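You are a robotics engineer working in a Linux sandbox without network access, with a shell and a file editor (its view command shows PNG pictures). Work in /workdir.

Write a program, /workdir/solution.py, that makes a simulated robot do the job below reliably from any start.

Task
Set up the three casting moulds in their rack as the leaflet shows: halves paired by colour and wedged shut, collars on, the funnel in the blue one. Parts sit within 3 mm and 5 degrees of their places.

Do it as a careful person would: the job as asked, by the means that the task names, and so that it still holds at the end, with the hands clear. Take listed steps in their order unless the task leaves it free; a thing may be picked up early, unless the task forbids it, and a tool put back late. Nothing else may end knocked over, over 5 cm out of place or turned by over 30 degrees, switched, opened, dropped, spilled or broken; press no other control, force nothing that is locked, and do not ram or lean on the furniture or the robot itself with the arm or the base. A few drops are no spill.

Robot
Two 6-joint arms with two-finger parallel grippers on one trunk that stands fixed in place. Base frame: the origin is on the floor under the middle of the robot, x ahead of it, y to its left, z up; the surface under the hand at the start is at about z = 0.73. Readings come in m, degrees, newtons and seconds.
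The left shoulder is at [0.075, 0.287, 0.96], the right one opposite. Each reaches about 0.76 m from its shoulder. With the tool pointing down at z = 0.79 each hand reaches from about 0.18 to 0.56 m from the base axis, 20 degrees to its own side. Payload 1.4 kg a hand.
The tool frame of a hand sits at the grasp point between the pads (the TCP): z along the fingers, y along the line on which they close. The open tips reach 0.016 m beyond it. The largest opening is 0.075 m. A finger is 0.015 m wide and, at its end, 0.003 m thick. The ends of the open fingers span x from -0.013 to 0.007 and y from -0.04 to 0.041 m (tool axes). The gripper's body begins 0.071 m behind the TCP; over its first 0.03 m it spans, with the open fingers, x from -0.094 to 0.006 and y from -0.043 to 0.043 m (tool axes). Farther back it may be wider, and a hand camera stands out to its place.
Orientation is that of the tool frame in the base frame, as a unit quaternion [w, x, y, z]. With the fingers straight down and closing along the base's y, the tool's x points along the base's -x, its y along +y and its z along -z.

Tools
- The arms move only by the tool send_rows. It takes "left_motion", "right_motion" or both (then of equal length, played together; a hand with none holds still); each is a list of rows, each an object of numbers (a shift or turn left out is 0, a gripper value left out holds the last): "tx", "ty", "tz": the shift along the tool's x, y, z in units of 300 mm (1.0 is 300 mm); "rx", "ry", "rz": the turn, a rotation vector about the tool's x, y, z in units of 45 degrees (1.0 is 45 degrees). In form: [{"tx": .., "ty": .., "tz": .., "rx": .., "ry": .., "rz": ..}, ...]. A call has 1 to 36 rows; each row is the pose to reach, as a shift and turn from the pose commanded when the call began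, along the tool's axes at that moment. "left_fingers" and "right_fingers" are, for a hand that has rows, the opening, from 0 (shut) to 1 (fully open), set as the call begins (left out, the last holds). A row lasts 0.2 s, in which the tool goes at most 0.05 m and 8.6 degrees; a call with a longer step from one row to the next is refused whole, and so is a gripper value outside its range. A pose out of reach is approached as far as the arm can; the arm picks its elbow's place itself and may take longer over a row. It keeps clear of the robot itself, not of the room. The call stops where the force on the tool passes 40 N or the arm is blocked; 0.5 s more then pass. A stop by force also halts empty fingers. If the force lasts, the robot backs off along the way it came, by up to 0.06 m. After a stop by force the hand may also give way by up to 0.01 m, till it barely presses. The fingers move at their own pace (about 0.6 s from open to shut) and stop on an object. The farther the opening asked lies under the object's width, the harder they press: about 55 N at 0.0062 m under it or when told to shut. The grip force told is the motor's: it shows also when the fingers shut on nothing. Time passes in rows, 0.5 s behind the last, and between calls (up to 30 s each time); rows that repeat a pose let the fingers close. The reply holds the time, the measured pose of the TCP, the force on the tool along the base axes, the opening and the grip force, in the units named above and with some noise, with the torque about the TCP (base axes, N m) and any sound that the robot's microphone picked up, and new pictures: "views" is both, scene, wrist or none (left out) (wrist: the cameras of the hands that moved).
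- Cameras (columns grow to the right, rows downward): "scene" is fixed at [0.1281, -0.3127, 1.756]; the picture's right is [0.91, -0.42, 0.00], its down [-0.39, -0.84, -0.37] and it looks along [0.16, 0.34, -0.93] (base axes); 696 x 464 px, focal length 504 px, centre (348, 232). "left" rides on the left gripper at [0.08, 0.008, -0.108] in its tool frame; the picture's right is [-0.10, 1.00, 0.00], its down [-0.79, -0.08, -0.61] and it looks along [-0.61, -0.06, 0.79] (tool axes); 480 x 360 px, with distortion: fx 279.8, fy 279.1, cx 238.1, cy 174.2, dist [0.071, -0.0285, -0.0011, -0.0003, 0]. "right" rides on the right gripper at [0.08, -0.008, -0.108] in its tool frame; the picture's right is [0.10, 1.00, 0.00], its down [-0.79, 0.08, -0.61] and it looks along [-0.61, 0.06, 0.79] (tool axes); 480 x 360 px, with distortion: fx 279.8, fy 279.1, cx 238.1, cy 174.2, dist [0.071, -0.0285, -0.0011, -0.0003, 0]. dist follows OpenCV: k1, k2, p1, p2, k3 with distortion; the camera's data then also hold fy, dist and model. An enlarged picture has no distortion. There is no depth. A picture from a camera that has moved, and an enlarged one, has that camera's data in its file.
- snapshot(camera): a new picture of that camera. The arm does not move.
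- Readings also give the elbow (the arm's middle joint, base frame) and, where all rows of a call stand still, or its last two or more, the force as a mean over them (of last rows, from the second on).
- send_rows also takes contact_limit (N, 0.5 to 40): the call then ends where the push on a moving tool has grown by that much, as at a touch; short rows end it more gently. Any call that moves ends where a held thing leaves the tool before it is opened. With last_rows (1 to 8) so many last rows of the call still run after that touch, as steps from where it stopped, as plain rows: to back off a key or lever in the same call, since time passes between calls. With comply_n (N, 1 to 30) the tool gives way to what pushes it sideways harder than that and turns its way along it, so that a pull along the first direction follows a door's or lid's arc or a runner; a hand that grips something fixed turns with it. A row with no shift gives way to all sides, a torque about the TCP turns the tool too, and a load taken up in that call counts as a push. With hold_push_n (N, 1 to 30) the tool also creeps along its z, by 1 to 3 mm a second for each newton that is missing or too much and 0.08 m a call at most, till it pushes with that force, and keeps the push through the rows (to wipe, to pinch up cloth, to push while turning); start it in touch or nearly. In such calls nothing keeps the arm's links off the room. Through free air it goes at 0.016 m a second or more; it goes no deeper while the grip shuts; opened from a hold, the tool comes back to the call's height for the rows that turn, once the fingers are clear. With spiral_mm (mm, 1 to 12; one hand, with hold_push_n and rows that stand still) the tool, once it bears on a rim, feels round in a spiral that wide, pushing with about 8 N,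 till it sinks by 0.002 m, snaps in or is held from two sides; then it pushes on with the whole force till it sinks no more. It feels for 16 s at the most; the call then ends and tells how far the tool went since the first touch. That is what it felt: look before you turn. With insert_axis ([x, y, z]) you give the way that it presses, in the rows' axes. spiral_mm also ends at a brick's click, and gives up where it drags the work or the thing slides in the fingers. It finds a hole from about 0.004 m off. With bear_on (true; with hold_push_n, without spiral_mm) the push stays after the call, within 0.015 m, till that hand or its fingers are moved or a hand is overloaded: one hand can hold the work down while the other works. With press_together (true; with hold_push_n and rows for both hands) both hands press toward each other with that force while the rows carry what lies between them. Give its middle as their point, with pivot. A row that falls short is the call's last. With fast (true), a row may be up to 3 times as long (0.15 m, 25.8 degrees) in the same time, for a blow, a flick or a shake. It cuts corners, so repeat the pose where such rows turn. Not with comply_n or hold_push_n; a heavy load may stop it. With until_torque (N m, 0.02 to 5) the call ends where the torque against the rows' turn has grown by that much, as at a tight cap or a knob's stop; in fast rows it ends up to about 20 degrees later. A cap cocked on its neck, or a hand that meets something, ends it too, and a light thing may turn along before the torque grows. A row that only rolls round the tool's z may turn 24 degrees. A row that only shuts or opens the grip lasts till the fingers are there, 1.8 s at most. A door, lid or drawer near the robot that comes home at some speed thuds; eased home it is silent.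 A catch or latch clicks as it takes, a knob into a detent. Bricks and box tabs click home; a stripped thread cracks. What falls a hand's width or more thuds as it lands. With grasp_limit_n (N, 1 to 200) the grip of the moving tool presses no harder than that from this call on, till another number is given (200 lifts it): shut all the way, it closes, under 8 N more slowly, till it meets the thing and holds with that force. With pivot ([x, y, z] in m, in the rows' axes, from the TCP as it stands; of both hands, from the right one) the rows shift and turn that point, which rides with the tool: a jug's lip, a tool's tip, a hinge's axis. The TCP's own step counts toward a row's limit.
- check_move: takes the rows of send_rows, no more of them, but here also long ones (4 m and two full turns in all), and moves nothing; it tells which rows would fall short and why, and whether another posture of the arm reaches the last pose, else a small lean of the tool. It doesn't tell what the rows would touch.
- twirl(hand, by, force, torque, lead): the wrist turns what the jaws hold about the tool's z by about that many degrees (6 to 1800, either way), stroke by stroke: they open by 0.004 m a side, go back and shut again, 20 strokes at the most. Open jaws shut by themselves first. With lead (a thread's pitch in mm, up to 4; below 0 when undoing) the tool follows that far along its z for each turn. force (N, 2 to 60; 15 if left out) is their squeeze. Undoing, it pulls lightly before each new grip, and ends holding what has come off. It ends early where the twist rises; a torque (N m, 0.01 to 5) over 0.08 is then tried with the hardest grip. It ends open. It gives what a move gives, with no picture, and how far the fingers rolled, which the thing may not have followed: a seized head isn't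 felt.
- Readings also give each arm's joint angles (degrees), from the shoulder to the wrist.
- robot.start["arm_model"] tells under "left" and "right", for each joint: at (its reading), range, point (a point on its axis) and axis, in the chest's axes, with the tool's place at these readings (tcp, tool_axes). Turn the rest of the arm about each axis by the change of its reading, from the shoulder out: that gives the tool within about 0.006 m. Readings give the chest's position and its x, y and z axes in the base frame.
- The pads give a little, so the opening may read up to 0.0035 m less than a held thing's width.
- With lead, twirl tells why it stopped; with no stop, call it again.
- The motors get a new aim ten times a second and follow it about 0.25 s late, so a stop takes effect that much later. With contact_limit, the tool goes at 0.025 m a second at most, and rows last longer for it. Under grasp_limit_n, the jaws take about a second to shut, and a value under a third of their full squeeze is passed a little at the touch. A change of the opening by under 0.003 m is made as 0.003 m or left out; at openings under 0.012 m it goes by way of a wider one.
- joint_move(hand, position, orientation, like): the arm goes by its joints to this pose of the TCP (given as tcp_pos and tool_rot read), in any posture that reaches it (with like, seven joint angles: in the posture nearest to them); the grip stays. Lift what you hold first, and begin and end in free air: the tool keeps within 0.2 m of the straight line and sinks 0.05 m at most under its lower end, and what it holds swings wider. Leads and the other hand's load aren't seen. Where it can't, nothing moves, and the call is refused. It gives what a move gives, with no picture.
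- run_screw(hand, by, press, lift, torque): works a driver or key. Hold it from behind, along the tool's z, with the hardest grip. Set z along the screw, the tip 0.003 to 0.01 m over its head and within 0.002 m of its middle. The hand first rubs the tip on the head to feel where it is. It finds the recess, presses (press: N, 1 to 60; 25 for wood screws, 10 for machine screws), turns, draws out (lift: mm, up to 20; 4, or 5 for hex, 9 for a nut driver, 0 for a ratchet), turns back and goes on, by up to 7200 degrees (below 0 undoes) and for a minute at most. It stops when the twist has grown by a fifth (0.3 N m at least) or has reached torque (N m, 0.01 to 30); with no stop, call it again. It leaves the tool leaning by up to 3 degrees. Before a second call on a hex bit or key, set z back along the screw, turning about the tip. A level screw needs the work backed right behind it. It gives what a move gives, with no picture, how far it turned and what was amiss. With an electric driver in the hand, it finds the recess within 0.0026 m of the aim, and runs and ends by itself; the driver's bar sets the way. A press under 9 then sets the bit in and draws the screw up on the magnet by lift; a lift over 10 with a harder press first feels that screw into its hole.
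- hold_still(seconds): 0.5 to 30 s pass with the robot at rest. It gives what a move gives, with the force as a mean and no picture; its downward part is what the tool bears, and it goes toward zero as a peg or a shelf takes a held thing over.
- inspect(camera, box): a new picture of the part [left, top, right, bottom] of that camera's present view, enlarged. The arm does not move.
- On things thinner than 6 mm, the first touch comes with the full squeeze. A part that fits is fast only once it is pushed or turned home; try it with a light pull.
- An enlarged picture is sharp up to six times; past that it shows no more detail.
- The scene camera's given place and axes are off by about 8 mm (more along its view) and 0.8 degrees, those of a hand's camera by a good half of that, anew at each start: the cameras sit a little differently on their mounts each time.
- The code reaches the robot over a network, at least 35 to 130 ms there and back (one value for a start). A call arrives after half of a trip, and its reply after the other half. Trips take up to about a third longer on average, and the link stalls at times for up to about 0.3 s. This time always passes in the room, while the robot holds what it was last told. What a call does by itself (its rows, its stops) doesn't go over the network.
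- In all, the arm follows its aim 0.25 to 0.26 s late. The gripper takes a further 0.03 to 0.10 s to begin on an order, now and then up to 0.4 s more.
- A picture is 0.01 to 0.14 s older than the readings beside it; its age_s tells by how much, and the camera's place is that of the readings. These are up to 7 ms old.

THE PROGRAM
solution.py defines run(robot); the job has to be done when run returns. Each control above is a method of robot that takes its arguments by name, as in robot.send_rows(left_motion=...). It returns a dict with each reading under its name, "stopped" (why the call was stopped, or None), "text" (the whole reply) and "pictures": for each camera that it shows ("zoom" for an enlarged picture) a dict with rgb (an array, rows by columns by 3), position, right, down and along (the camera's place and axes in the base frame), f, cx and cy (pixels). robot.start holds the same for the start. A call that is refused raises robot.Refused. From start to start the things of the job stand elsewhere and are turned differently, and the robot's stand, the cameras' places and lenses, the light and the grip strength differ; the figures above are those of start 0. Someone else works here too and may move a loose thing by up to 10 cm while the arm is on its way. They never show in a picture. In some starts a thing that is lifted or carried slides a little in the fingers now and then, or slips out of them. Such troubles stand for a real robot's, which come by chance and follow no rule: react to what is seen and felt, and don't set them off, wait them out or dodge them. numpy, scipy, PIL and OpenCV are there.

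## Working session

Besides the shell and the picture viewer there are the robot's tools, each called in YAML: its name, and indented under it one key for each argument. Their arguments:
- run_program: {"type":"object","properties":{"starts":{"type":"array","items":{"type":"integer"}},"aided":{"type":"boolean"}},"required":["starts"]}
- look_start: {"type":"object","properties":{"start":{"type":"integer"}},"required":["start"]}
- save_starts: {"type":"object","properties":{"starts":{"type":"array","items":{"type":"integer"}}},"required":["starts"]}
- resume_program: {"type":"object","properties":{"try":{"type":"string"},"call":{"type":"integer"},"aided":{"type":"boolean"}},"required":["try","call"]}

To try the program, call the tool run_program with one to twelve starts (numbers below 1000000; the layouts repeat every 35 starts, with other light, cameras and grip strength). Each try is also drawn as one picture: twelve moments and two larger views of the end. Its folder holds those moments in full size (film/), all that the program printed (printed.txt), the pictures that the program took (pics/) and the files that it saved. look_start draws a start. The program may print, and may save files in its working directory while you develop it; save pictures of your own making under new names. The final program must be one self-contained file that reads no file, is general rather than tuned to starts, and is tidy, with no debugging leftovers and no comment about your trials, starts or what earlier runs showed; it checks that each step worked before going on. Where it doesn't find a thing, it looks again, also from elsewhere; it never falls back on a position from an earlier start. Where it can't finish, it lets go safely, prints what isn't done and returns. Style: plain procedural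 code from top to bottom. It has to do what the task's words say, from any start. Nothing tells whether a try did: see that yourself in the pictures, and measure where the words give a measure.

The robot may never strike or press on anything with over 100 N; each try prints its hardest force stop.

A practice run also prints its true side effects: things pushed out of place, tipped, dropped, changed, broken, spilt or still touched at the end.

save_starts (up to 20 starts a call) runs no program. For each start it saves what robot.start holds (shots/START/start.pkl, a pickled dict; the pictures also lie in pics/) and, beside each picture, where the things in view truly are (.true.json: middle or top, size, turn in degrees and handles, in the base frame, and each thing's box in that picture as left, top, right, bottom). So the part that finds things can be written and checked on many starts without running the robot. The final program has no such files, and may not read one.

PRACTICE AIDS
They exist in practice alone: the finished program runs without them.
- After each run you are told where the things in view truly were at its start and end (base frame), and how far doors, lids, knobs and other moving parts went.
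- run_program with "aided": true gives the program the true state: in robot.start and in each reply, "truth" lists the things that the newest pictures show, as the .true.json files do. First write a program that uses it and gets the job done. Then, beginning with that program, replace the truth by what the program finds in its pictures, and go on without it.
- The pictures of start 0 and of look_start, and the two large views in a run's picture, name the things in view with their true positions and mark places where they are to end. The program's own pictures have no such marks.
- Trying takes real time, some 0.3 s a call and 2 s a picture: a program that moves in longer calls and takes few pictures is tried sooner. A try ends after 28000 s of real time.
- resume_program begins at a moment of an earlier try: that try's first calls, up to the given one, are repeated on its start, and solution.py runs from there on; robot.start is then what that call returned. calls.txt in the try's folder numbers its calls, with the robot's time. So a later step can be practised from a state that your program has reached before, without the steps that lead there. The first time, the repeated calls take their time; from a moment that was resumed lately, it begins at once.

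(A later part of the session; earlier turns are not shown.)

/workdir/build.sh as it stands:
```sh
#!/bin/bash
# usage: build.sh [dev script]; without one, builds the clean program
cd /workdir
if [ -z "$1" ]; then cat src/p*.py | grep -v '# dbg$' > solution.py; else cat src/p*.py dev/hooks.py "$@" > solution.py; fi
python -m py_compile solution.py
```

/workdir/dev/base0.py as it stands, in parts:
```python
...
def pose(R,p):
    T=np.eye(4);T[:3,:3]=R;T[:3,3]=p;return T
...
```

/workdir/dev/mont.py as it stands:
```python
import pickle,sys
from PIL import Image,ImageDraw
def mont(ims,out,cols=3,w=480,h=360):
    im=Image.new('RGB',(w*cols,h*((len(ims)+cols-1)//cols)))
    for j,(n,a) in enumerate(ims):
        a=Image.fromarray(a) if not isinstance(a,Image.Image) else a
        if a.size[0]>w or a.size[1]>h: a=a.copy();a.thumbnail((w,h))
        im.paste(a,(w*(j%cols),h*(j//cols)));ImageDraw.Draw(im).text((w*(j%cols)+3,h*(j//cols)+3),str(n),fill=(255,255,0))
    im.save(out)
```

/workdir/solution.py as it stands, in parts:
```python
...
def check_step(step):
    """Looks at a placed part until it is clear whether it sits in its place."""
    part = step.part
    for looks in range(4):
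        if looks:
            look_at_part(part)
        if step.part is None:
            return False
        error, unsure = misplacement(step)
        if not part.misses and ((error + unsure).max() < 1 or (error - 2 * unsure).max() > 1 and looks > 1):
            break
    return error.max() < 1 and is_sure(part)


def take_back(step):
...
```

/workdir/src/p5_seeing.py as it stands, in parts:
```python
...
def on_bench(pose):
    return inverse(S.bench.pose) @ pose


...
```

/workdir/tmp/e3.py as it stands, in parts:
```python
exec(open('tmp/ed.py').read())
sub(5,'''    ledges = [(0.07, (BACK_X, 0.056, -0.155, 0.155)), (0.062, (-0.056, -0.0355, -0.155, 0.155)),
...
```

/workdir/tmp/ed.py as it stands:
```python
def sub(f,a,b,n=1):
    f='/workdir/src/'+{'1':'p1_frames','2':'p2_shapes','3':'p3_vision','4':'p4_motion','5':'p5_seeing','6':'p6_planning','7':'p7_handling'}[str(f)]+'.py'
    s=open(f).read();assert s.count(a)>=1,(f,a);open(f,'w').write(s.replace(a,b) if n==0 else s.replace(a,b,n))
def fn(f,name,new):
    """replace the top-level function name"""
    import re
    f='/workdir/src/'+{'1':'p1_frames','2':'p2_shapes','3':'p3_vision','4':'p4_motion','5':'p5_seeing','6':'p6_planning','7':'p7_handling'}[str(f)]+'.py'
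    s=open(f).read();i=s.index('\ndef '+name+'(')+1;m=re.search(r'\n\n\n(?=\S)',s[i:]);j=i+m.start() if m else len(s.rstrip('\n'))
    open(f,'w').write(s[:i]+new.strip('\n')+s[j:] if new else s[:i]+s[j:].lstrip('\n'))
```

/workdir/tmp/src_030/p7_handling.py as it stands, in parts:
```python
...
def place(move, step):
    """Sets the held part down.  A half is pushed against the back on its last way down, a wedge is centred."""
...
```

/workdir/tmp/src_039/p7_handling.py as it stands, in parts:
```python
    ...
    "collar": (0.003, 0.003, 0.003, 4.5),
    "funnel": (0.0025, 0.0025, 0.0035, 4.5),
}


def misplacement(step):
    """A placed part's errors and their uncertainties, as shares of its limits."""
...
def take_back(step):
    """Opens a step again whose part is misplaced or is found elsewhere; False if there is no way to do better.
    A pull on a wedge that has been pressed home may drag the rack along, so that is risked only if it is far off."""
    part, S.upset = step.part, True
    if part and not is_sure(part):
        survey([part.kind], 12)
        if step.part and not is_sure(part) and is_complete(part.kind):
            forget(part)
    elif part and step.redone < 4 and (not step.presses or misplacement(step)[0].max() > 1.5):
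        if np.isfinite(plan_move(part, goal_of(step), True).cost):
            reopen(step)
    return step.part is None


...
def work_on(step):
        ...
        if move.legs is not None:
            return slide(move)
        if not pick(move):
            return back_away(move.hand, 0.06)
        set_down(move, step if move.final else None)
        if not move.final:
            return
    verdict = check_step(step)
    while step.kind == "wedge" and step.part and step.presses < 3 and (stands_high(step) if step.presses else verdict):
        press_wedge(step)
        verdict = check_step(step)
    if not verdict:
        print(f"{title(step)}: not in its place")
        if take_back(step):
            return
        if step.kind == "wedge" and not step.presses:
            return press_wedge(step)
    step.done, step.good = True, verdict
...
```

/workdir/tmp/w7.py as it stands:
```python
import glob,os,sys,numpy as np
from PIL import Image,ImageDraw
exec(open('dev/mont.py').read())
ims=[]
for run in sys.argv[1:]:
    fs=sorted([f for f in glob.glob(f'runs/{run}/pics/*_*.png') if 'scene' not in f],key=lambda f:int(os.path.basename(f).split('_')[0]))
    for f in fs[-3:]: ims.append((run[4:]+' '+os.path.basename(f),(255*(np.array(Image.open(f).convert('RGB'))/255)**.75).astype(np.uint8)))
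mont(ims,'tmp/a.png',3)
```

```bash
cd /workdir && cat > tmp/e4.py <<'E'
exec(open('tmp/ed.py').read())
sub(7,'''    while step.kind == "wedge" and step.part and step.presses < 3 and (stands_high(step) if step.presses else verdict):
''','''    while step.kind == "wedge" and step.part and needs_press(step, verdict):
''')
fn(7,'stands_high','''def needs_press(step, in_place):
    """A loose wedge is pressed once it sits in its slot, and again while it stands high or looks a little off."""
    if not step.presses:
        return in_place
    stands_high = on_bench(step.part.pose)[2, 3] > step.pose[2, 3] + 0.0028
    return step.presses < 3 and (stands_high or 1 <= misplacement(step)[0].max() <= FAR_OFF)
''')
sub(7,'misplacement(step)[0].max() > 1.5)','misplacement(step)[0].max() > FAR_OFF)')
sub(7,'''    "funnel": (0.0025, 0.0025, 0.0035, 4.5),
}
''','''    "funnel": (0.0025, 0.0025, 0.0035, 4.5),
}
FAR_OFF = 1.5
''')
E
python tmp/e4.py && grep -n "stands_high\|FAR_OFF" src/p7_handling.py && ./build.sh dev/main.py
```

```text
347:FAR_OFF = 1.5
386:    elif part and step.redone < 4 and (not step.presses or misplacement(step)[0].max() > FAR_OFF):
520:    stands_high = on_bench(step.part.pose)[2, 3] > step.pose[2, 3] + 0.0028
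521:    return step.presses < 3 and (stands_high or 1 <= misplacement(step)[0].max() <= FAR_OFF)
```

run_program:
  starts: [221,250]
  aided: true

```text
start 221: the program ran to its end; ended at 723 s after 462 calls; force stops 0; side effects: none; picture: runs/043_start221/film.png
truly, at the start (base frame, m): blue-striped mould half middle [0.281, 0.39, 0.784], turned 24.0 degrees; blue-striped mould half middle [0.325, -0.072, 0.784], turned 118.0 degrees; wooden wedge middle [0.206, 0.205, 0.777], turned -90.0 degrees; pouring collar middle [0.275, 0.488, 0.755], turned 92.0 degrees; green-striped mould half middle [0.341, 0.501, 0.784], turned 71.0 degrees; green-striped mould half middle [0.447, -0.166, 0.784], turned -4.0 degrees; wooden wedge middle [0.206, 0.13, 0.777], turned -90.0 degrees; pouring collar middle [0.266, 0.299, 0.755], turned -64.0 degrees; yellow-striped mould half middle [0.267, 0.219, 0.784], turned 87.0 degrees; yellow-striped mould half middle [0.474, -0.095, 0.784], turned 96.0 degrees; wooden wedge middle [0.206, 0.055, 0.777], turned -90.0 degrees; pouring collar middle [0.255, -0.11, 0.755], turned -90.0 degrees; slip funnel middle [0.33, -0.253, 0.772], turned -85.0 degrees; casting rack middle [0.369, 0.13, 0.777], turned -90.0 degrees; casting mould board middle [0.325, 0.13, 0.748], turned -90.0 degrees; casting mould leaflet middle [0.648, 0.091, 0.863], turned -90.0 degrees
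truly, at the end (base frame, m): blue-striped mould half middle [0.363, 0.23, 0.804], turned 90.0 degrees; blue-striped mould half middle [0.388, 0.229, 0.804], turned -90.0 degrees; wooden wedge middle [0.338, 0.031, 0.799], turned -90.0 degrees; pouring collar middle [0.375, 0.23, 0.852], turned 112.0 degrees; green-striped mould half middle [0.363, 0.13, 0.804], turned 90.0 degrees; green-striped mould half middle [0.388, 0.129, 0.804], turned -90.0 degrees; wooden wedge middle [0.338, 0.131, 0.8], turned -90.0 degrees; pouring collar middle [0.375, 0.129, 0.852], turned 70.0 degrees; yellow-striped mould half middle [0.388, 0.031, 0.804], turned -90.0 degrees; yellow-striped mould half middle [0.363, 0.031, 0.804], turned 90.0 degrees; wooden wedge middle [0.338, 0.229, 0.8], turned -90.0 degrees; pouring collar middle [0.375, 0.031, 0.852], turned -127.0 degrees; slip funnel middle [0.375, 0.229, 0.875], turned -22.0 degrees
All three moulds are set up.
cpu 133 views 134 troubles 0

start 250: the program ran to its end; ended at 789 s after 493 calls; force stops 0; side effects: none; picture: runs/043_start250/film.png
truly, at the start (base frame, m): blue-striped mould half middle [0.451, 0.359, 0.784], turned 20.0 degrees; blue-striped mould half middle [0.439, -0.141, 0.784], turned 30.0 degrees; wooden wedge middle [0.206, 0.155, 0.777], turned -90.0 degrees; pouring collar middle [0.243, 0.381, 0.755], turned 140.0 degrees; green-striped mould half middle [0.258, 0.115, 0.784], turned 180.0 degrees; green-striped mould half middle [0.473, -0.036, 0.784], turned 68.0 degrees; wooden wedge middle [0.206, 0.08, 0.777], turned -90.0 degrees; pouring collar middle [0.304, 0.311, 0.755], turned -124.0 degrees; yellow-striped mould half middle [0.468, 0.114,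 0.784], turned -69.0 degrees; yellow-striped mould half middle [0.458, -0.254, 0.784], turned 163.0 degrees; wooden wedge middle [0.206, 0.005, 0.777], turned -90.0 degrees; pouring collar middle [0.344, -0.137, 0.755], turned -84.0 degrees; slip funnel middle [0.287, -0.293, 0.772], turned 169.0 degrees; casting rack middle [0.369, 0.08, 0.777], turned -90.0 degrees; casting mould board middle [0.325, 0.08, 0.748], turned -90.0 degrees; casting mould leaflet middle [0.642, 0.078, 0.863], turned -82.0 degrees
truly, at the end (base frame, m): blue-striped mould half middle [0.388, 0.18, 0.804], turned -90.0 degrees; blue-striped mould half middle [0.363, 0.18, 0.804], turned 90.0 degrees; wooden wedge middle [0.338, 0.181, 0.801], turned -90.0 degrees; pouring collar middle [0.376, 0.08, 0.852], turned -116.0 degrees; green-striped mould half middle [0.388, 0.08, 0.804], turned -90.0 degrees; green-striped mould half middle [0.363, 0.08, 0.804], turned 90.0 degrees; wooden wedge middle [0.338, 0.08, 0.8], turned -90.0 degrees; pouring collar middle [0.376, 0.18, 0.852], turned -111.0 degrees; yellow-striped mould half middle [0.388, -0.019, 0.804], turned -90.0 degrees; yellow-striped mould half middle [0.363, -0.019, 0.804], turned 90.0 degrees; wooden wedge middle [0.338, -0.02, 0.799], turned -90.0 degrees; pouring collar middle [0.376, -0.019, 0.852], turned -90.0 degrees; slip funnel middle [0.376, 0.179, 0.875], turned -115.0 degrees
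All three moulds are set up.
cpu 149 views 150 troubles 0
```

```bash
cd /workdir && cp tmp/solution_039.py solution.py; for d in $(ls -d runs/*_start221 runs/*_start250 | grep -v "039\|04[12]"); do echo $d; grep "CHECK wedge\|pressed 20\|\] wedge\|not in" $d/dbg.txt | cut -c1-130; done
```

```text
runs/043_start221
[211 v63] wedge blue left final cost 2.2 from (-153.5 -75.7 0.3) w40 tilt 0>0
[237 v70]   CHECK wedge b (-0.3 1.0 3.2) (-2.2 0.1 0.1) e0.44 u0.52 s0.70 n63 TRUE (-0.5 1.0 2.0) 5
[246 v71]   pressed 20 res (-3.1 -3.0 -0.3) F [-0.4, 1.5, 14.7]
[251 v72]   CHECK wedge b (-0.5 -1.2 -0.2) (-1.4 -0.0 -0.1) e0.44 u0.96 s0.62 n84 TRUE (-0.5 -1.0 -2.0) 1
[253 v73]   CHECK wedge b (-0.5 -1.2 -0.2) (-1.4 -0.0 -0.1) e0.44 u0.96 UNSEEN m0 TRUE (-0.5 -1.0 -2.0) 1
[255 v74]   CHECK wedge b (-0.5 -1.1 -0.4) (-1.6 -0.1 -0.1) e0.40 u0.78 s0.72 n48 TRUE (-0.5 -1.0 -2.0) 1
[255 v74] wedge green left final cost 2.4 from (-153.1 0.4 0.5) w40 tilt 0>0
[280 v81]   CHECK wedge g (-0.3 0.1 3.7) (-0.2 -0.2 0.0) e0.09 u1.08 s0.31 n31 TRUE (-0.5 1.0 1.0) 1
[282 v82]   CHECK wedge g (-0.3 0.1 3.7) (-0.2 -0.2 0.0) e0.09 u1.08 UNSEEN m0 TRUE (-0.5 1.0 1.0) 1
[284 v83]   CHECK wedge g (-0.1 0.5 1.7) (-0.6 -0.1 -0.0) e0.24 u0.53 s0.74 n12 TRUE (-0.5 1.0 1.0) 1
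[293 v84]   pressed 20 res (-1.0 2.5 0.4) F [0.4, -0.8, 14.1]
[298 v85]   CHECK wedge g (-0.3 1.1 -0.4) (0.0 -0.1 -0.0) e0.39 u1.02 s0.54 n47 TRUE (-0.5 1.0 -2.0) 0
[300 v86]   CHECK wedge g (-0.5 0.9 -0.7) (-0.0 -0.1 0.1) e0.34 u0.71 s0.66 n49 TRUE (-0.5 1.0 -2.0) 0
[300 v86] wedge yellow left final cost 4.0 from (-153.6 75.2 0.9) w40 tilt 0>0
[327 v94]   CHECK wedge y (-0.3 -0.8 3.9) (1.0 -0.2 -0.0) e0.35 u0.86 s0.54 n44 TRUE (-0.5 0.0 2.0) 3
[329 v95]   CHECK wedge y (-0.1 0.1 2.3) (3.8 0.0 0.0) e0.63 u0.52 s0.89 n12 TRUE (-0.5 0.0 2.0) 3
[338 v96]   pressed 20 res (-1.8 6.1 -0.6) F [-2.2, 0.4, 17.0]
[343 v97]   CHECK wedge y (-0.0 2.6 0.0) (0.0 0.0 -0.0) e0.98 u1.25 UNSEEN m0 TRUE (-0.5 1.0 -2.0) 1
[345 v98]   CHECK wedge y (-0.3 2.3 0.3) (2.6 0.2 0.2) e0.84 u1.06 s0.65 n45 TRUE (-0.5 1.0 -2.0) 1
[347 v99]   CHECK wedge y (-0.3 2.3 0.3) (2.7 0.2 0.1) e0.84 u1.02 s0.56 n48 TRUE (-0.5 1.0 -2.0) 1
[349 v100]   CHECK wedge y (-0.3 2.1 -0.1) (2.3 0.1 0.0) e0.79 u0.80 s0.83 n48 TRUE (-0.5 1.0 -2.0) 1
runs/043_start250
[229 v74] wedge blue left final cost 2.4 from (-153.5 74.8 1.2) w40 tilt 0>0
[259 v83]   CHECK wedge b (0.0 0.8 3.3) (-0.8 -0.0 -0.1) e0.37 u0.64 s0.79 n43 TRUE (-0.5 1.0 2.0) 1
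[261 v84]   CHECK wedge b (0.0 0.8 3.3) (-0.8 -0.0 -0.1) e0.37 u0.64 UNSEEN m0 TRUE (-0.5 1.0 2.0) 1
[263 v85]   CHECK wedge b (-0.1 0.8 3.1) (-0.9 -0.0 0.0) e0.36 u0.62 s0.80 n27 TRUE (-0.5 1.0 2.0) 1
[272 v86]   pressed 20 res (-3.5 0.5 0.5) F [0.8, 2.2, 18.2]
[277 v87]   CHECK wedge b (-0.5 0.6 0.7) (-1.7 -0.1 -0.1) e0.38 u0.95 s0.63 n84 TRUE (-0.5 1.0 0.0) 0
[279 v88]   CHECK wedge b (-0.4 0.8 1.2) (-0.9 0.0 -0.2) e0.31 u0.58 s0.87 n69 TRUE (-0.5 1.0 0.0) 0
[279 v88] wedge green left final cost 2.8 from (-153.3 -1.0 0.2) w40 tilt 0>0
[304 v95]   CHECK wedge g (-0.5 -0.9 3.5) (1.8 -0.3 -0.1) e0.43 u0.79 s0.62 n44 TRUE (-0.5 -1.0 1.0) 3
[306 v96]   CHECK wedge g (-0.2 -0.8 2.2) (2.5 -0.0 -0.2) e0.42 u0.49 s0.93 n35 TRUE (-0.5 -1.0 1.0) 3
[315 v97]   pressed 20 res (-1.8 3.7 0.1) F [-0.1, -0.3, 15.0]
[320 v98]   CHECK wedge g (-0.3 1.2 0.7) (1.9 -0.1 -0.0) e0.44 u1.02 s0.63 n47 TRUE (-0.5 0.0 -2.0) 1
[322 v99]   CHECK wedge g (-0.3 1.2 0.7) (1.9 -0.1 -0.0) e0.44 u1.02 UNSEEN m0 TRUE (-0.5 0.0 -2.0) 1
[324 v100]   CHECK wedge g (-0.4 0.6 0.8) (1.7 0.0 0.0) e0.37 u0.71 s0.93 n23 TRUE (-0.5 0.0 -2.0) 1
[324 v100] wedge yellow right final cost 2.7 from (-153.8 -75.8 0.7) w40 tilt 0>0
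[350 v107]   CHECK wedge y (-0.1 -1.3 3.3) (2.4 -0.1 0.0) e0.60 u0.68 s0.65 n42 TRUE (-0.5 -1.0 2.0) 3
[352 v108]   CHECK wedge y (-0.6 -1.3 3.0) (3.0 0.1 -0.0) e0.59 u0.46 s0.81 n48 TRUE (-0.5 -1.0 2.0) 3
[354 v109]   CHECK wedge y (-0.6 -1.3 3.0) (3.0 0.1 -0.0) e0.59 u0.46 UNSEEN m0 TRUE (-0.5 -1.0 2.0) 3
[356 v110]   CHECK wedge y (-0.5 -1.5 2.5) (2.9 -0.0 0.1) e0.67 u0.33 s0.93 n48 TRUE (-0.5 -1.0 2.0) 3
[365 v111]   pressed 20 res (-0.5 -1.9 -0.4) F [-1.2, 0.3, 13.4]
[370 v112]   CHECK wedge y (-0.5 -0.9 -1.8) (0.4 -0.1 -0.0) e0.44 u0.91 s0.81 n47 TRUE (-0.5 -1.0 -2.0) 1
[372 v113]   CHECK wedge y (-0.5 -0.9 -1.8) (0.4 -0.1 -0.0) e0.44 u0.91 UNSEEN m0 TRUE (-0.5 -1.0 -2.0) 1
[374 v114]   CHECK wedge y (-0.6 -0.7 -2.3) (0.8 0.0 -0.1) e0.57 u0.79 s0.84 n48 TRUE (-0.5 -1.0 -2.0) 1
[376 v115]   CHECK wedge y (-0.6 -0.7 -2.3) (0.8 0.0 -0.1) e0.57 u0.79 UNSEEN m0 TRUE (-0.5 -1.0 -2.0) 1
```

```bash
cd /workdir && cp tmp/src_039/*.py src/ && cat > tmp/e5.py <<'E'
exec(open('tmp/ed.py').read())
sub(7,'''    """Looks at a placed part until it is clear whether it sits in its place."""
    part = step.part
    for looks in range(4):
''','''    """Looks at a placed part until it is clear whether it sits in its place; longer if it seems a little off."""
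    part = step.part
    for looks in range(7):
''')
sub(7,'''(error - 2 * unsure).max() > 1 and looks > 1):
            break
''','''(error - 2 * unsure).max() > 1 and looks > 1):
            break
        if looks >= 3 and (error.max() < 1 or part.misses):
            break
''')
E
python tmp/e5.py && ./build.sh && diff solution.py tmp/solution_039.py; awk 'length>120' solution.py | wc -l; cp solution.py tmp/solution_044.py
```

```text
2188c2188
<     """Looks at a placed part until it is clear whether it sits in its place; longer if it seems a little off."""
---
>     """Looks at a placed part until it is clear whether it sits in its place."""
2190c2190
<     for looks in range(7):
---
>     for looks in range(4):
2197,2198d2196
<             break
<         if looks >= 3 and (error.max() < 1 or part.misses):
0
```

run_program:
  starts: [282,287,291,296,297,300,305,313,320,328,336,346]

```text
start 282: the program ran to its end; ended at 927 s after 542 calls; force stops 0; side effects: none; picture: runs/044_start282/film.png
truly, at the start (base frame, m): blue-striped mould half middle [0.32, 0.414, 0.784], turned -42.0 degrees; blue-striped mould half middle [0.475, -0.252, 0.784], turned 85.0 degrees; wooden wedge middle [0.206, 0.105, 0.777], turned -90.0 degrees; pouring collar middle [0.262, 0.291, 0.755], turned -111.0 degrees; green-striped mould half middle [0.402, 0.358, 0.784], turned -133.0 degrees; green-striped mould half middle [0.376, -0.163, 0.784], turned -158.0 degrees; wooden wedge middle [0.206, 0.03, 0.777], turned -90.0 degrees; pouring collar middle [0.246, 0.174, 0.755], turned 162.0 degrees; yellow-striped mould half middle [0.353, 0.273, 0.784], turned -111.0 degrees; yellow-striped mould half middle [0.327, -0.353, 0.784], turned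 38.0 degrees; wooden wedge middle [0.206, -0.045, 0.777], turned -90.0 degrees; pouring collar middle [0.292, -0.2, 0.755], turned 124.0 degrees; slip funnel middle [0.25, -0.335, 0.773], turned -90.0 degrees; casting rack middle [0.369, 0.03, 0.777], turned -90.0 degrees; casting mould board middle [0.325, 0.03, 0.748], turned -90.0 degrees; casting mould leaflet middle [0.612, 0.105, 0.863], turned -92.0 degrees
truly, at the end (base frame, m): blue-striped mould half middle [0.388, 0.131, 0.804], turned -90.0 degrees; blue-striped mould half middle [0.363, 0.13, 0.804], turned 90.0 degrees; wooden wedge middle [0.338, 0.031, 0.8], turned -90.0 degrees; pouring collar middle [0.376, 0.131, 0.852], turned 30.0 degrees; green-striped mould half middle [0.388, 0.031, 0.804], turned -90.0 degrees; green-striped mould half middle [0.363, 0.03, 0.804], turned 90.0 degrees; wooden wedge middle [0.338, 0.13, 0.801], turned -90.0 degrees; pouring collar middle [0.375, 0.03, 0.852], turned -75.0 degrees; yellow-striped mould half middle [0.388, -0.069, 0.804], turned -90.0 degrees; yellow-striped mould half middle [0.363, -0.07, 0.804], turned 90.0 degrees; wooden wedge middle [0.338, -0.069, 0.8], turned -90.0 degrees; pouring collar middle [0.375, -0.069, 0.852], turned 104.0 degrees; slip funnel middle [0.376, 0.131, 0.875], turned 13.0 degrees
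back half of the green mould: the left arm stopped short (stopped in row 5 (left hand): the held thing left the tool; the commanded pose is now the measured one)
front half of the yellow mould: the right arm stopped short (stopped in row 5 (right hand): the held thing left the tool; the commanded pose is now the measured one)
All three moulds are set up.

start 287: the program ran to its end; ended at 1016 s after 626 calls; force stops 0; side effects: none; picture: runs/044_start287/film.png
truly, at the start (base frame, m): blue-striped mould half middle [0.402, 0.392, 0.784], turned 81.0 degrees; blue-striped mould half middle [0.457, -0.176, 0.784], turned 80.0 degrees; wooden wedge middle [0.206, 0.205, 0.777], turned -90.0 degrees; pouring collar middle [0.257, 0.471, 0.755], turned 84.0 degrees; green-striped mould half middle [0.382, 0.519, 0.784], turned -41.0 degrees; green-striped mould half middle [0.342, -0.144, 0.784], turned 135.0 degrees; wooden wedge middle [0.206, 0.13, 0.777], turned -90.0 degrees; pouring collar middle [0.243, 0.306, 0.755], turned -142.0 degrees; yellow-striped mould half middle [0.354, 0.35, 0.784], turned -90.0 degrees; yellow-striped mould half middle [0.436, -0.09, 0.784], turned 90.0 degrees; wooden wedge middle [0.206, 0.055, 0.777], turned -90.0 degrees; pouring collar middle [0.288, -0.076, 0.755], turned -179.0 degrees; slip funnel middle [0.351, -0.25, 0.772], turned -158.0 degrees; casting rack middle [0.369, 0.13, 0.777], turned -90.0 degrees; casting mould board middle [0.325, 0.13, 0.748], turned -90.0 degrees; casting mould leaflet middle [0.647, 0.105, 0.863], turned -90.0 degrees
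truly, at the end (base frame, m): blue-striped mould half middle [0.363, 0.23, 0.804], turned 90.0 degrees; blue-striped mould half middle [0.388, 0.23, 0.804], turned -90.0 degrees; wooden wedge middle [0.338, 0.131, 0.8], turned -90.0 degrees; pouring collar middle [0.375, 0.132, 0.852], turned -151.0 degrees; green-striped mould half middle [0.388, 0.131, 0.804], turned -90.0 degrees; green-striped mould half middle [0.363, 0.131, 0.804], turned 90.0 degrees; wooden wedge middle [0.338, 0.231, 0.801], turned -90.0 degrees; pouring collar middle [0.375, 0.031, 0.852], turned 43.0 degrees; yellow-striped mould half middle [0.388, 0.031, 0.804], turned -90.0 degrees; yellow-striped mould half middle [0.363, 0.031, 0.804], turned 90.0 degrees; wooden wedge middle [0.338, 0.029, 0.799], turned -90.0 degrees; pouring collar middle [0.376, 0.23, 0.852], turned -170.0 degrees; slip funnel middle [0.376, 0.229, 0.875], turned -94.0 degrees
wedge of the yellow mould: not in its place
wedge of the yellow mould: the left arm stopped short (stopped in row 5 (left hand): the held thing left the tool; the commanded pose is now the measured one)
All three moulds are set up.

start 291: the program ran to its end; ended at 995 s after 538 calls; force stops 0; side effects: none; picture: runs/044_start291/film.png
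truly, at the start (base frame, m): blue-striped mould half middle [0.281, 0.39, 0.784], turned 24.0 degrees; blue-striped mould half middle [0.325, -0.072, 0.784], turned 118.0 degrees; wooden wedge middle [0.206, 0.205, 0.777], turned -90.0 degrees; pouring collar middle [0.275, 0.488, 0.755], turned 92.0 degrees; green-striped mould half middle [0.341, 0.501, 0.784], turned 71.0 degrees; green-striped mould half middle [0.447, -0.166, 0.784], turned -4.0 degrees; wooden wedge middle [0.206, 0.13, 0.777], turned -90.0 degrees; pouring collar middle [0.266, 0.299, 0.755], turned -64.0 degrees; yellow-striped mould half middle [0.267, 0.219, 0.784], turned 87.0 degrees; yellow-striped mould half middle [0.474, -0.095, 0.784], turned 96.0 degrees; wooden wedge middle [0.206, 0.055, 0.777], turned -90.0 degrees; pouring collar middle [0.255, -0.11, 0.755], turned -90.0 degrees; slip funnel middle [0.33, -0.253, 0.772], turned -85.0 degrees; casting rack middle [0.369, 0.13, 0.777], turned -90.0 degrees; casting mould board middle [0.325, 0.13, 0.748], turned -90.0 degrees; casting mould leaflet middle [0.648, 0.091, 0.863], turned -90.0 degrees
truly, at the end (base frame, m): blue-striped mould half middle [0.363, 0.23, 0.804], turned 90.0 degrees; blue-striped mould half middle [0.388, 0.229, 0.804], turned -90.0 degrees; wooden wedge middle [0.338, 0.23, 0.8], turned -90.0 degrees; pouring collar middle [0.376, 0.23, 0.852], turned 107.0 degrees; green-striped mould half middle [0.363, 0.129, 0.804], turned 90.0 degrees; green-striped mould half middle [0.388, 0.129, 0.804], turned -90.0 degrees; wooden wedge middle [0.338, 0.131, 0.8], turned -90.0 degrees; pouring collar middle [0.376, 0.13, 0.852], turned -67.0 degrees; yellow-striped mould half middle [0.388, 0.03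, 0.804], turned -90.0 degrees; yellow-striped mould half middle [0.363, 0.03, 0.804], turned 90.0 degrees; wooden wedge middle [0.338, 0.029, 0.8], turned -90.0 degrees; pouring collar middle [0.375, 0.03, 0.852], turned -136.0 degrees; slip funnel middle [0.376, 0.229, 0.875], turned -26.0 degrees
All three moulds are set up.

start 296: the program ran to its end; ended at 892 s after 578 calls; force stops 0; side effects: none; picture: runs/044_start296/film.png
truly, at the start (base frame, m): blue-striped mould half middle [0.356, 0.574, 0.784], turned -94.0 degrees; blue-striped mould half middle [0.355, -0.176, 0.784], turned -14.0 degrees; wooden wedge middle [0.225, 0.326, 0.746], turned 98.0 degrees; pouring collar middle [0.297, 0.511, 0.755], turned 105.0 degrees; green-striped mould half middle [0.266, 0.582, 0.784], turned -89.0 degrees; green-striped mould half middle [0.247, -0.109, 0.784], turned 113.0 degrees; wooden wedge middle [0.206, 0.18, 0.777], turned -90.0 degrees; pouring collar middle [0.298, 0.402, 0.755], turned 86.0 degrees; yellow-striped mould half middle [0.41, 0.449, 0.784], turned 112.0 degrees; yellow-striped mould half middle [0.472, 0.224, 0.784], turned -63.0 degrees; wooden wedge middle [0.206, 0.105, 0.777], turned -90.0 degrees; pouring collar middle [0.267, 0.038, 0.755], turned 114.0 degrees; slip funnel middle [0.25, -0.185, 0.773], turned -90.0 degrees; casting rack middle [0.369, 0.18, 0.777], turned -90.0 degrees; casting mould board middle [0.325, 0.18, 0.748], turned -90.0 degrees; casting mould leaflet middle [0.632, 0.27, 0.863], turned -89.0 degrees
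truly, at the end (base frame, m): blue-striped mould half middle [0.388, 0.28, 0.804], turned -90.0 degrees; blue-striped mould half middle [0.363, 0.281, 0.804], turned 90.0 degrees; wooden wedge middle [0.338, 0.08, 0.799], turned -90.0 degrees; pouring collar middle [0.376, 0.28, 0.852], turned 93.0 degrees; green-striped mould half middle [0.388, 0.18, 0.804], turned -90.0 degrees; green-striped mould half middle [0.363, 0.18, 0.804], turned 90.0 degrees; wooden wedge middle [0.338, 0.18, 0.801], turned -90.0 degrees; pouring collar middle [0.375, 0.181, 0.852], turned -67.0 degrees; yellow-striped mould half middle [0.363, 0.08, 0.804], turned 90.0 degrees; yellow-striped mould half middle [0.388, 0.08, 0.804], turned -90.0 degrees; wooden wedge middle [0.338, 0.281, 0.8], turned -90.0 degrees; pouring collar middle [0.376, 0.08, 0.852], turned -67.0 degrees; slip funnel middle [0.376, 0.28, 0.875], turned -12.0 degrees
All three moulds are set up.

start 297: the program ran to its end; ended at 1096 s after 637 calls; force stops 0; side effects: none; picture: runs/044_start297/film.png
truly, at the start (base frame, m): blue-striped mould half middle [0.471, 0.275, 0.784], turned 126.0 degrees; blue-striped mould half middle [0.339, -0.096, 0.784], turned 0.0 degrees; wooden wedge middle [0.206, 0.255, 0.777], turned -90.0 degrees; pouring collar middle [0.353, 0.567, 0.755], turned -148.0 degrees; green-striped mould half middle [0.427, 0.453, 0.784], turned -100.0 degrees; green-striped mould half middle [0.467, 0.091, 0.784], turned -73.0 degrees; wooden wedge middle [0.248, 0.236, 0.746], turned -1.0 degrees; pouring collar middle [0.276, 0.431, 0.755], turned -42.0 degrees; yellow-striped mould half middle [0.258, 0.303, 0.784], turned -174.0 degrees; yellow-striped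 mould half middle [0.388, -0.164, 0.784], turned -164.0 degrees; wooden wedge middle [0.206, 0.105, 0.777], turned -90.0 degrees; pouring collar middle [0.341, -0.019, 0.755], turned 11.0 degrees; slip funnel middle [0.29, -0.208, 0.772], turned 174.0 degrees; casting rack middle [0.369, 0.18, 0.777], turned -90.0 degrees; casting mould board middle [0.325, 0.18, 0.748], turned -90.0 degrees; casting mould leaflet middle [0.643, 0.088, 0.863], turned -90.0 degrees
truly, at the end (base frame, m): blue-striped mould half middle [0.388, 0.281, 0.804], turned -90.0 degrees; blue-striped mould half middle [0.363, 0.281, 0.804], turned 90.0 degrees; wooden wedge middle [0.338, 0.18, 0.8], turned -90.0 degrees; pouring collar middle [0.376, 0.281, 0.852], turned -80.0 degrees; green-striped mould half middle [0.363, 0.18, 0.804], turned 90.0 degrees; green-striped mould half middle [0.388, 0.18, 0.804], turned -90.0 degrees; wooden wedge middle [0.338, 0.081, 0.8], turned -90.0 degrees; pouring collar middle [0.376, 0.08, 0.852], turned -60.0 degrees; yellow-striped mould half middle [0.388, 0.08, 0.804], turned -90.0 degrees; yellow-striped mould half middle [0.363, 0.08, 0.804], turned 90.0 degrees; wooden wedge middle [0.338, 0.281, 0.801], turned -90.0 degrees; pouring collar middle [0.376, 0.18, 0.852], turned -11.0 degrees; slip funnel middle [0.376, 0.281, 0.875], turned -126.0 degrees
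All three moulds are set up.

start 300: the program ran to its end; ended at 769 s after 520 calls; force stops 0; side effects: none; picture: runs/044_start300/film.png
truly, at the start (base frame, m): blue-striped mould half middle [0.472, 0.165, 0.784], turned -63.0 degrees; blue-striped mould half middle [0.242, 0.01, 0.784], turned 167.0 degrees; wooden wedge middle [0.206, 0.255, 0.777], turned -90.0 degrees; pouring collar middle [0.295, 0.519, 0.755], turned -162.0 degrees; green-striped mould half middle [0.261, 0.266, 0.784], turned 140.0 degrees; green-striped mould half middle [0.369, -0.025, 0.784], turned 162.0 degrees; wooden wedge middle [0.206, 0.18, 0.777], turned -90.0 degrees; pouring collar middle [0.262, 0.422, 0.755], turned -10.0 degrees; yellow-striped mould half middle [0.362, 0.566, 0.784], turned -99.0 degrees; yellow-striped mould half middle [0.491, -0.103, 0.784], turned 41.0 degrees; wooden wedge middle [0.206, 0.105, 0.777], turned -90.0 degrees; pouring collar middle [0.232, -0.119, 0.755], turned 87.0 degrees; slip funnel middle [0.347, -0.208, 0.772], turned 63.0 degrees; casting rack middle [0.369, 0.18, 0.777], turned -90.0 degrees; casting mould board middle [0.325, 0.18, 0.748], turned -90.0 degrees; casting mould leaflet middle [0.638, 0.261, 0.863], turned -92.0 degrees
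truly, at the end (base frame, m): blue-striped mould half middle [0.388, 0.279, 0.804], turned -90.0 degrees; blue-striped mould half middle [0.363, 0.28, 0.804], turned 90.0 degrees; wooden wedge middle [0.338, 0.081, 0.799], turned -90.0 degrees; pouring collar middle [0.376, 0.18, 0.852], turned 31.0 degrees; green-striped mould half middle [0.363, 0.18, 0.804], turned 90.0 degrees; green-striped mould half middle [0.388, 0.18, 0.804], turned -90.0 degrees; wooden wedge middle [0.338, 0.28, 0.8], turned -90.0 degrees; pouring collar middle [0.375, 0.279, 0.852], turned 22.0 degrees; yellow-striped mould half middle [0.388, 0.08, 0.804], turned -90.0 degrees; yellow-striped mould half middle [0.363, 0.08, 0.804], turned 90.0 degrees; wooden wedge middle [0.338, 0.18, 0.801], turned -90.0 degrees; pouring collar middle [0.376, 0.08, 0.852], turned -90.0 degrees; slip funnel middle [0.374, 0.279, 0.875], turned 135.0 degrees
All three moulds are set up.

start 305: the program ran to its end; ended at 1000 s after 630 calls; force stops 0; side effects: none; picture: runs/044_start305/film.png
truly, at the start (base frame, m): blue-striped mould half middle [0.435, 0.402, 0.784], turned 11.0 degrees; blue-striped mould half middle [0.387, -0.217, 0.784], turned -164.0 degrees; wooden wedge middle [0.267, 0.208, 0.746], turned 99.0 degrees; pouring collar middle [0.251, 0.437, 0.755], turned 15.0 degrees; green-striped mould half middle [0.477, 0.226, 0.784], turned 91.0 degrees; green-striped mould half middle [0.332, -0.146, 0.784], turned 48.0 degrees; wooden wedge middle [0.206, 0.08, 0.777], turned -90.0 degrees; pouring collar middle [0.255, 0.3, 0.755], turned -90.0 degrees; yellow-striped mould half middle [0.404, 0.293, 0.784], turned -177.0 degrees; yellow-striped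 mould half middle [0.446, -0.143, 0.784], turned -19.0 degrees; wooden wedge middle [0.242, 0.016, 0.746], turned 0.0 degrees; pouring collar middle [0.264, -0.222, 0.755], turned 87.0 degrees; slip funnel middle [0.35, -0.299, 0.772], turned -89.0 degrees; casting rack middle [0.369, 0.08, 0.777], turned -90.0 degrees; casting mould board middle [0.325, 0.08, 0.748], turned -90.0 degrees; casting mould leaflet middle [0.641, 0.157, 0.863], turned -82.0 degrees
truly, at the end (base frame, m): blue-striped mould half middle [0.363, 0.179, 0.804], turned 90.0 degrees; blue-striped mould half middle [0.388, 0.179, 0.804], turned -90.0 degrees; wooden wedge middle [0.338, -0.02, 0.8], turned -90.0 degrees; pouring collar middle [0.375, 0.179, 0.852], turned 9.0 degrees; green-striped mould half middle [0.388, 0.08, 0.804], turned -90.0 degrees; green-striped mould half middle [0.363, 0.08, 0.804], turned 90.0 degrees; wooden wedge middle [0.338, 0.182, 0.801], turned -90.0 degrees; pouring collar middle [0.376, 0.08, 0.852], turned 38.0 degrees; yellow-striped mould half middle [0.363, -0.02, 0.804], turned 90.0 degrees; yellow-striped mould half middle [0.388, -0.021, 0.804], turned -90.0 degrees; wooden wedge middle [0.338, 0.081, 0.8], turned -90.0 degrees; pouring collar middle [0.375, -0.021, 0.852], turned 113.0 degrees; slip funnel middle [0.375, 0.179, 0.875], turned -92.0 degrees
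All three moulds are set up.

start 313: the program ran to its end; ended at 886 s after 532 calls; force stops 0; side effects: none; picture: runs/044_start313/film.png
truly, at the start (base frame, m): blue-striped mould half middle [0.473, 0.421, 0.784], turned -149.0 degrees; blue-striped mould half middle [0.345, -0.139, 0.784], turned -67.0 degrees; wooden wedge middle [0.206, 0.205, 0.777], turned -90.0 degrees; pouring collar middle [0.243, 0.512, 0.755], turned -147.0 degrees; green-striped mould half middle [0.33, 0.475, 0.784], turned -63.0 degrees; green-striped mould half middle [0.423, -0.233, 0.784], turned 170.0 degrees; wooden wedge middle [0.206, 0.13, 0.777], turned -90.0 degrees; pouring collar middle [0.28, 0.371, 0.755], turned -146.0 degrees; yellow-striped mould half middle [0.368, 0.387, 0.784], turned 35.0 degrees; yellow-striped mould half middle [0.405, -0.066, 0.784], turned -14.0 degrees; wooden wedge middle [0.206, 0.055, 0.777], turned -90.0 degrees; pouring collar middle [0.24, -0.058, 0.755], turned -74.0 degrees; slip funnel middle [0.298, -0.183, 0.761], turned 131.0 degrees; casting rack middle [0.369, 0.13, 0.777], turned -90.0 degrees; casting mould board middle [0.325, 0.13, 0.748], turned -90.0 degrees; casting mould leaflet middle [0.622, 0.16, 0.863], turned -90.0 degrees
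truly, at the end (base frame, m): blue-striped mould half middle [0.363, 0.23, 0.804], turned 90.0 degrees; wooden wedge middle [0.338, 0.031, 0.799], turned -90.0 degrees; pouring collar middle [0.375, 0.13, 0.852], turned 32.0 degrees; green-striped mould half middle [0.388, 0.129, 0.804], turned -90.0 degrees; green-striped mould half middle [0.363, 0.13, 0.804], turned 90.0 degrees; wooden wedge middle [0.338, 0.131, 0.8], turned -90.0 degrees; yellow-striped mould half middle [0.363, 0.029, 0.804], turned 90.0 degrees; yellow-striped mould half middle [0.388, 0.029, 0.804], turned -90.0 degrees; wooden wedge middle [0.338, 0.231, 0.8], turned -90.0 degrees; pouring collar middle [0.376, 0.029, 0.852], turned -133.0 degrees; slip funnel middle [0.376, 0.23, 0.875], turned 142.0 degrees
All three moulds are set up.

start 320: the program ran to its end; ended at 784 s after 502 calls; force stops 0; side effects: none; picture: runs/044_start320/film.png
truly, at the start (base frame, m): blue-striped mould half middle [0.451, 0.359, 0.784], turned 20.0 degrees; blue-striped mould half middle [0.439, -0.141, 0.784], turned 30.0 degrees; wooden wedge middle [0.206, 0.155, 0.777], turned -90.0 degrees; pouring collar middle [0.243, 0.381, 0.755], turned 139.0 degrees; green-striped mould half middle [0.258, 0.114, 0.784], turned 180.0 degrees; green-striped mould half middle [0.473, -0.036, 0.784], turned 68.0 degrees; wooden wedge middle [0.206, 0.08, 0.777], turned -90.0 degrees; pouring collar middle [0.304, 0.311, 0.755], turned -124.0 degrees; yellow-striped mould half middle [0.468, 0.113, 0.784], turned -70.0 degrees; yellow-striped mould half middle [0.458, -0.254, 0.784], turned 163.0 degrees; wooden wedge middle [0.206, 0.005, 0.777], turned -90.0 degrees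; pouring collar middle [0.344, -0.137, 0.755], turned -84.0 degrees; slip funnel middle [0.287, -0.293, 0.772], turned 169.0 degrees; casting rack middle [0.369, 0.08, 0.777], turned -90.0 degrees; casting mould board middle [0.325, 0.08, 0.748], turned -90.0 degrees; casting mould leaflet middle [0.642, 0.078, 0.863], turned -82.0 degrees
truly, at the end (base frame, m): blue-striped mould half middle [0.388, 0.179, 0.804], turned -90.0 degrees; blue-striped mould half middle [0.363, 0.179, 0.804], turned 90.0 degrees; wooden wedge middle [0.338, 0.082, 0.8], turned -90.0 degrees; pouring collar middle [0.375, 0.18, 0.852], turned 130.0 degrees; green-striped mould half middle [0.388, 0.081, 0.804], turned -90.0 degrees; green-striped mould half middle [0.363, 0.08, 0.804], turned 90.0 degrees; wooden wedge middle [0.338, -0.02, 0.799], turned -90.0 degrees; pouring collar middle [0.376, -0.019, 0.852], turned -160.0 degrees; yellow-striped mould half middle [0.388, -0.019, 0.804], turned -90.0 degrees; yellow-striped mould half middle [0.363, -0.019, 0.804], turned 90.0 degrees; wooden wedge middle [0.338, 0.18, 0.801], turned -90.0 degrees; pouring collar middle [0.375, 0.081, 0.852], turned 123.0 degrees; slip funnel middle [0.376, 0.18, 0.875], turned 150.0 degrees
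All three moulds are set up.

start 328: the program ran to its end; ended at 685 s after 482 calls; force stops 0; side effects: none; picture: runs/044_start328/film.png
truly, at the start (base frame, m): blue-striped mould half middle [0.272, 0.259, 0.784], turned 117.0 degrees; blue-striped mould half middle [0.344, -0.134, 0.784], turned 121.0 degrees; wooden wedge middle [0.206, 0.205, 0.777], turned -90.0 degrees; pouring collar middle [0.302, 0.499, 0.755], turned -113.0 degrees; green-striped mould half middle [0.407, 0.523, 0.784], turned 157.0 degrees; green-striped mould half middle [0.482, 0.068, 0.784], turned -89.0 degrees; wooden wedge middle [0.206, 0.13, 0.777], turned -90.0 degrees; pouring collar middle [0.271, 0.353, 0.755], turned 83.0 degrees; yellow-striped mould half middle [0.357, 0.372, 0.784], turned 178.0 degrees; yellow-striped mould half middle [0.413, -0.236, 0.784], turned 73.0 degrees; wooden wedge middle [0.206, 0.055, 0.777], turned -90.0 degrees; pouring collar middle [0.35, -0.066, 0.755], turned -1.0 degrees; slip funnel middle [0.329, -0.249, 0.772], turned 24.0 degrees; casting rack middle [0.369, 0.13, 0.777], turned -90.0 degrees; casting mould board middle [0.325, 0.13, 0.748], turned -90.0 degrees; casting mould leaflet middle [0.654, 0.107, 0.863], turned -92.0 degrees
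truly, at the end (base frame, m): blue-striped mould half middle [0.363, 0.23, 0.804], turned 90.0 degrees; blue-striped mould half middle [0.388, 0.23, 0.804], turned -90.0 degrees; wooden wedge middle [0.338, 0.03, 0.8], turned -90.0 degrees; pouring collar middle [0.376, 0.131, 0.852], turned 52.0 degrees; green-striped mould half middle [0.363, 0.13, 0.804], turned 90.0 degrees; green-striped mould half middle [0.388, 0.131, 0.804], turned -90.0 degrees; wooden wedge middle [0.338, 0.13, 0.8], turned -90.0 degrees; pouring collar middle [0.376, 0.23, 0.852], turned -76.0 degrees; yellow-striped mould half middle [0.388, 0.031, 0.804], turned -90.0 degrees; yellow-striped mould half middle [0.363, 0.03, 0.804], turned 90.0 degrees; wooden wedge middle [0.338, 0.231, 0.8], turned -90.0 degrees; pouring collar middle [0.376, 0.031, 0.852], turned -12.0 degrees; slip funnel middle [0.376, 0.23, 0.875], turned 75.0 degrees
All three moulds are set up.

start 336: the program ran to its end; ended at 862 s after 559 calls; force stops 0; side effects: none; picture: runs/044_start336/film.png
truly, at the start (base frame, m): blue-striped mould half middle [0.461, 0.396, 0.784], turned -95.0 degrees; blue-striped mould half middle [0.276, -0.21, 0.784], turned 160.0 degrees; wooden wedge middle [0.206, 0.155, 0.777], turned -90.0 degrees; pouring collar middle [0.283, 0.449, 0.755], turned 132.0 degrees; green-striped mould half middle [0.385, 0.479, 0.784], turned -68.0 degrees; green-striped mould half middle [0.463, -0.216, 0.784], turned -48.0 degrees; wooden wedge middle [0.206, 0.08, 0.777], turned -90.0 degrees; pouring collar middle [0.335, 0.344, 0.755], turned 87.0 degrees; yellow-striped mould half middle [0.454, 0.288, 0.784], turned 161.0 degrees; yellow-striped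 mould half middle [0.367, -0.143, 0.784], turned -100.0 degrees; wooden wedge middle [0.206, 0.005, 0.777], turned -90.0 degrees; pouring collar middle [0.254, -0.129, 0.755], turned -148.0 degrees; slip funnel middle [0.309, -0.3, 0.772], turned -149.0 degrees; casting rack middle [0.369, 0.08, 0.777], turned -90.0 degrees; casting mould board middle [0.325, 0.08, 0.748], turned -90.0 degrees; casting mould leaflet middle [0.628, 0.016, 0.863], turned -88.0 degrees
truly, at the end (base frame, m): blue-striped mould half middle [0.363, 0.18, 0.804], turned 90.0 degrees; blue-striped mould half middle [0.388, 0.18, 0.804], turned -90.0 degrees; wooden wedge middle [0.338, 0.182, 0.801], turned -91.0 degrees; pouring collar middle [0.375, 0.18, 0.852], turned -125.0 degrees; green-striped mould half middle [0.388, 0.08, 0.804], turned -90.0 degrees; green-striped mould half middle [0.363, 0.08, 0.804], turned 90.0 degrees; wooden wedge middle [0.338, -0.02, 0.799], turned -90.0 degrees; pouring collar middle [0.375, 0.08, 0.852], turned -153.0 degrees; yellow-striped mould half middle [0.363, -0.02, 0.804], turned 90.0 degrees; yellow-striped mould half middle [0.388, -0.021, 0.804], turned -90.0 degrees; wooden wedge middle [0.338, 0.08, 0.8], turned -90.0 degrees; pouring collar middle [0.375, -0.021, 0.852], turned 72.0 degrees; slip funnel middle [0.375, 0.179, 0.875], turned -42.0 degrees
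All three moulds are set up.

start 346: the program ran to its end; ended at 785 s after 503 calls; force stops 0; side effects: none; picture: runs/044_start346/film.png
truly, at the start (base frame, m): blue-striped mould half middle [0.49, 0.29, 0.784], turned 98.0 degrees; blue-striped mould half middle [0.487, -0.248, 0.784], turned 43.0 degrees; wooden wedge middle [0.206, 0.105, 0.777], turned -90.0 degrees; pouring collar middle [0.309, 0.344, 0.755], turned -34.0 degrees; green-striped mould half middle [0.413, 0.348, 0.784], turned -98.0 degrees; green-striped mould half middle [0.238, -0.111, 0.784], turned -85.0 degrees; wooden wedge middle [0.206, 0.03, 0.777], turned -90.0 degrees; pouring collar middle [0.242, 0.182, 0.755], turned 64.0 degrees; yellow-striped mould half middle [0.358, 0.432, 0.784], turned 144.0 degrees; yellow-striped mould half middle [0.385, -0.35, 0.784], turned 26.0 degrees; wooden wedge middle [0.206, -0.045, 0.777], turned -90.0 degrees; pouring collar middle [0.281, -0.25, 0.755], turned 125.0 degrees; slip funnel middle [0.284, -0.359, 0.772], turned 109.0 degrees; casting rack middle [0.369, 0.03, 0.777], turned -90.0 degrees; casting mould board middle [0.325, 0.03, 0.748], turned -90.0 degrees; casting mould leaflet middle [0.651, 0.077, 0.863], turned -97.0 degrees
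truly, at the end (base frame, m): blue-striped mould half middle [0.388, 0.13, 0.804], turned -90.0 degrees; blue-striped mould half middle [0.363, 0.131, 0.804], turned 90.0 degrees; wooden wedge middle [0.338, 0.131, 0.8], turned -90.0 degrees; pouring collar middle [0.376, 0.13, 0.852], turned 102.0 degrees; green-striped mould half middle [0.388, 0.031, 0.804], turned -90.0 degrees; green-striped mould half middle [0.363, 0.031, 0.804], turned 90.0 degrees; wooden wedge middle [0.338, -0.069, 0.799], turned -90.0 degrees; pouring collar middle [0.375, 0.031, 0.852], turned -165.0 degrees; yellow-striped mould half middle [0.363, -0.07, 0.804], turned 90.0 degrees; yellow-striped mould half middle [0.388, -0.071, 0.804], turned -90.0 degrees; wooden wedge middle [0.338, 0.03, 0.8], turned -90.0 degrees; pouring collar middle [0.376, -0.07, 0.852], turned -12.0 degrees; slip funnel middle [0.376, 0.129, 0.875], turned 89.0 degrees
All three moulds are set up.
```

```bash
cd /workdir && cmp solution.py tmp/solution_044.py && cmp solution.py runs/044_start313/solution.py && echo same && grep -n -i "dbg\|truth\|\bopen(" solution.py; python tmp/w7.py 044_start313 044_start287 044_start282
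```

```text
same
```

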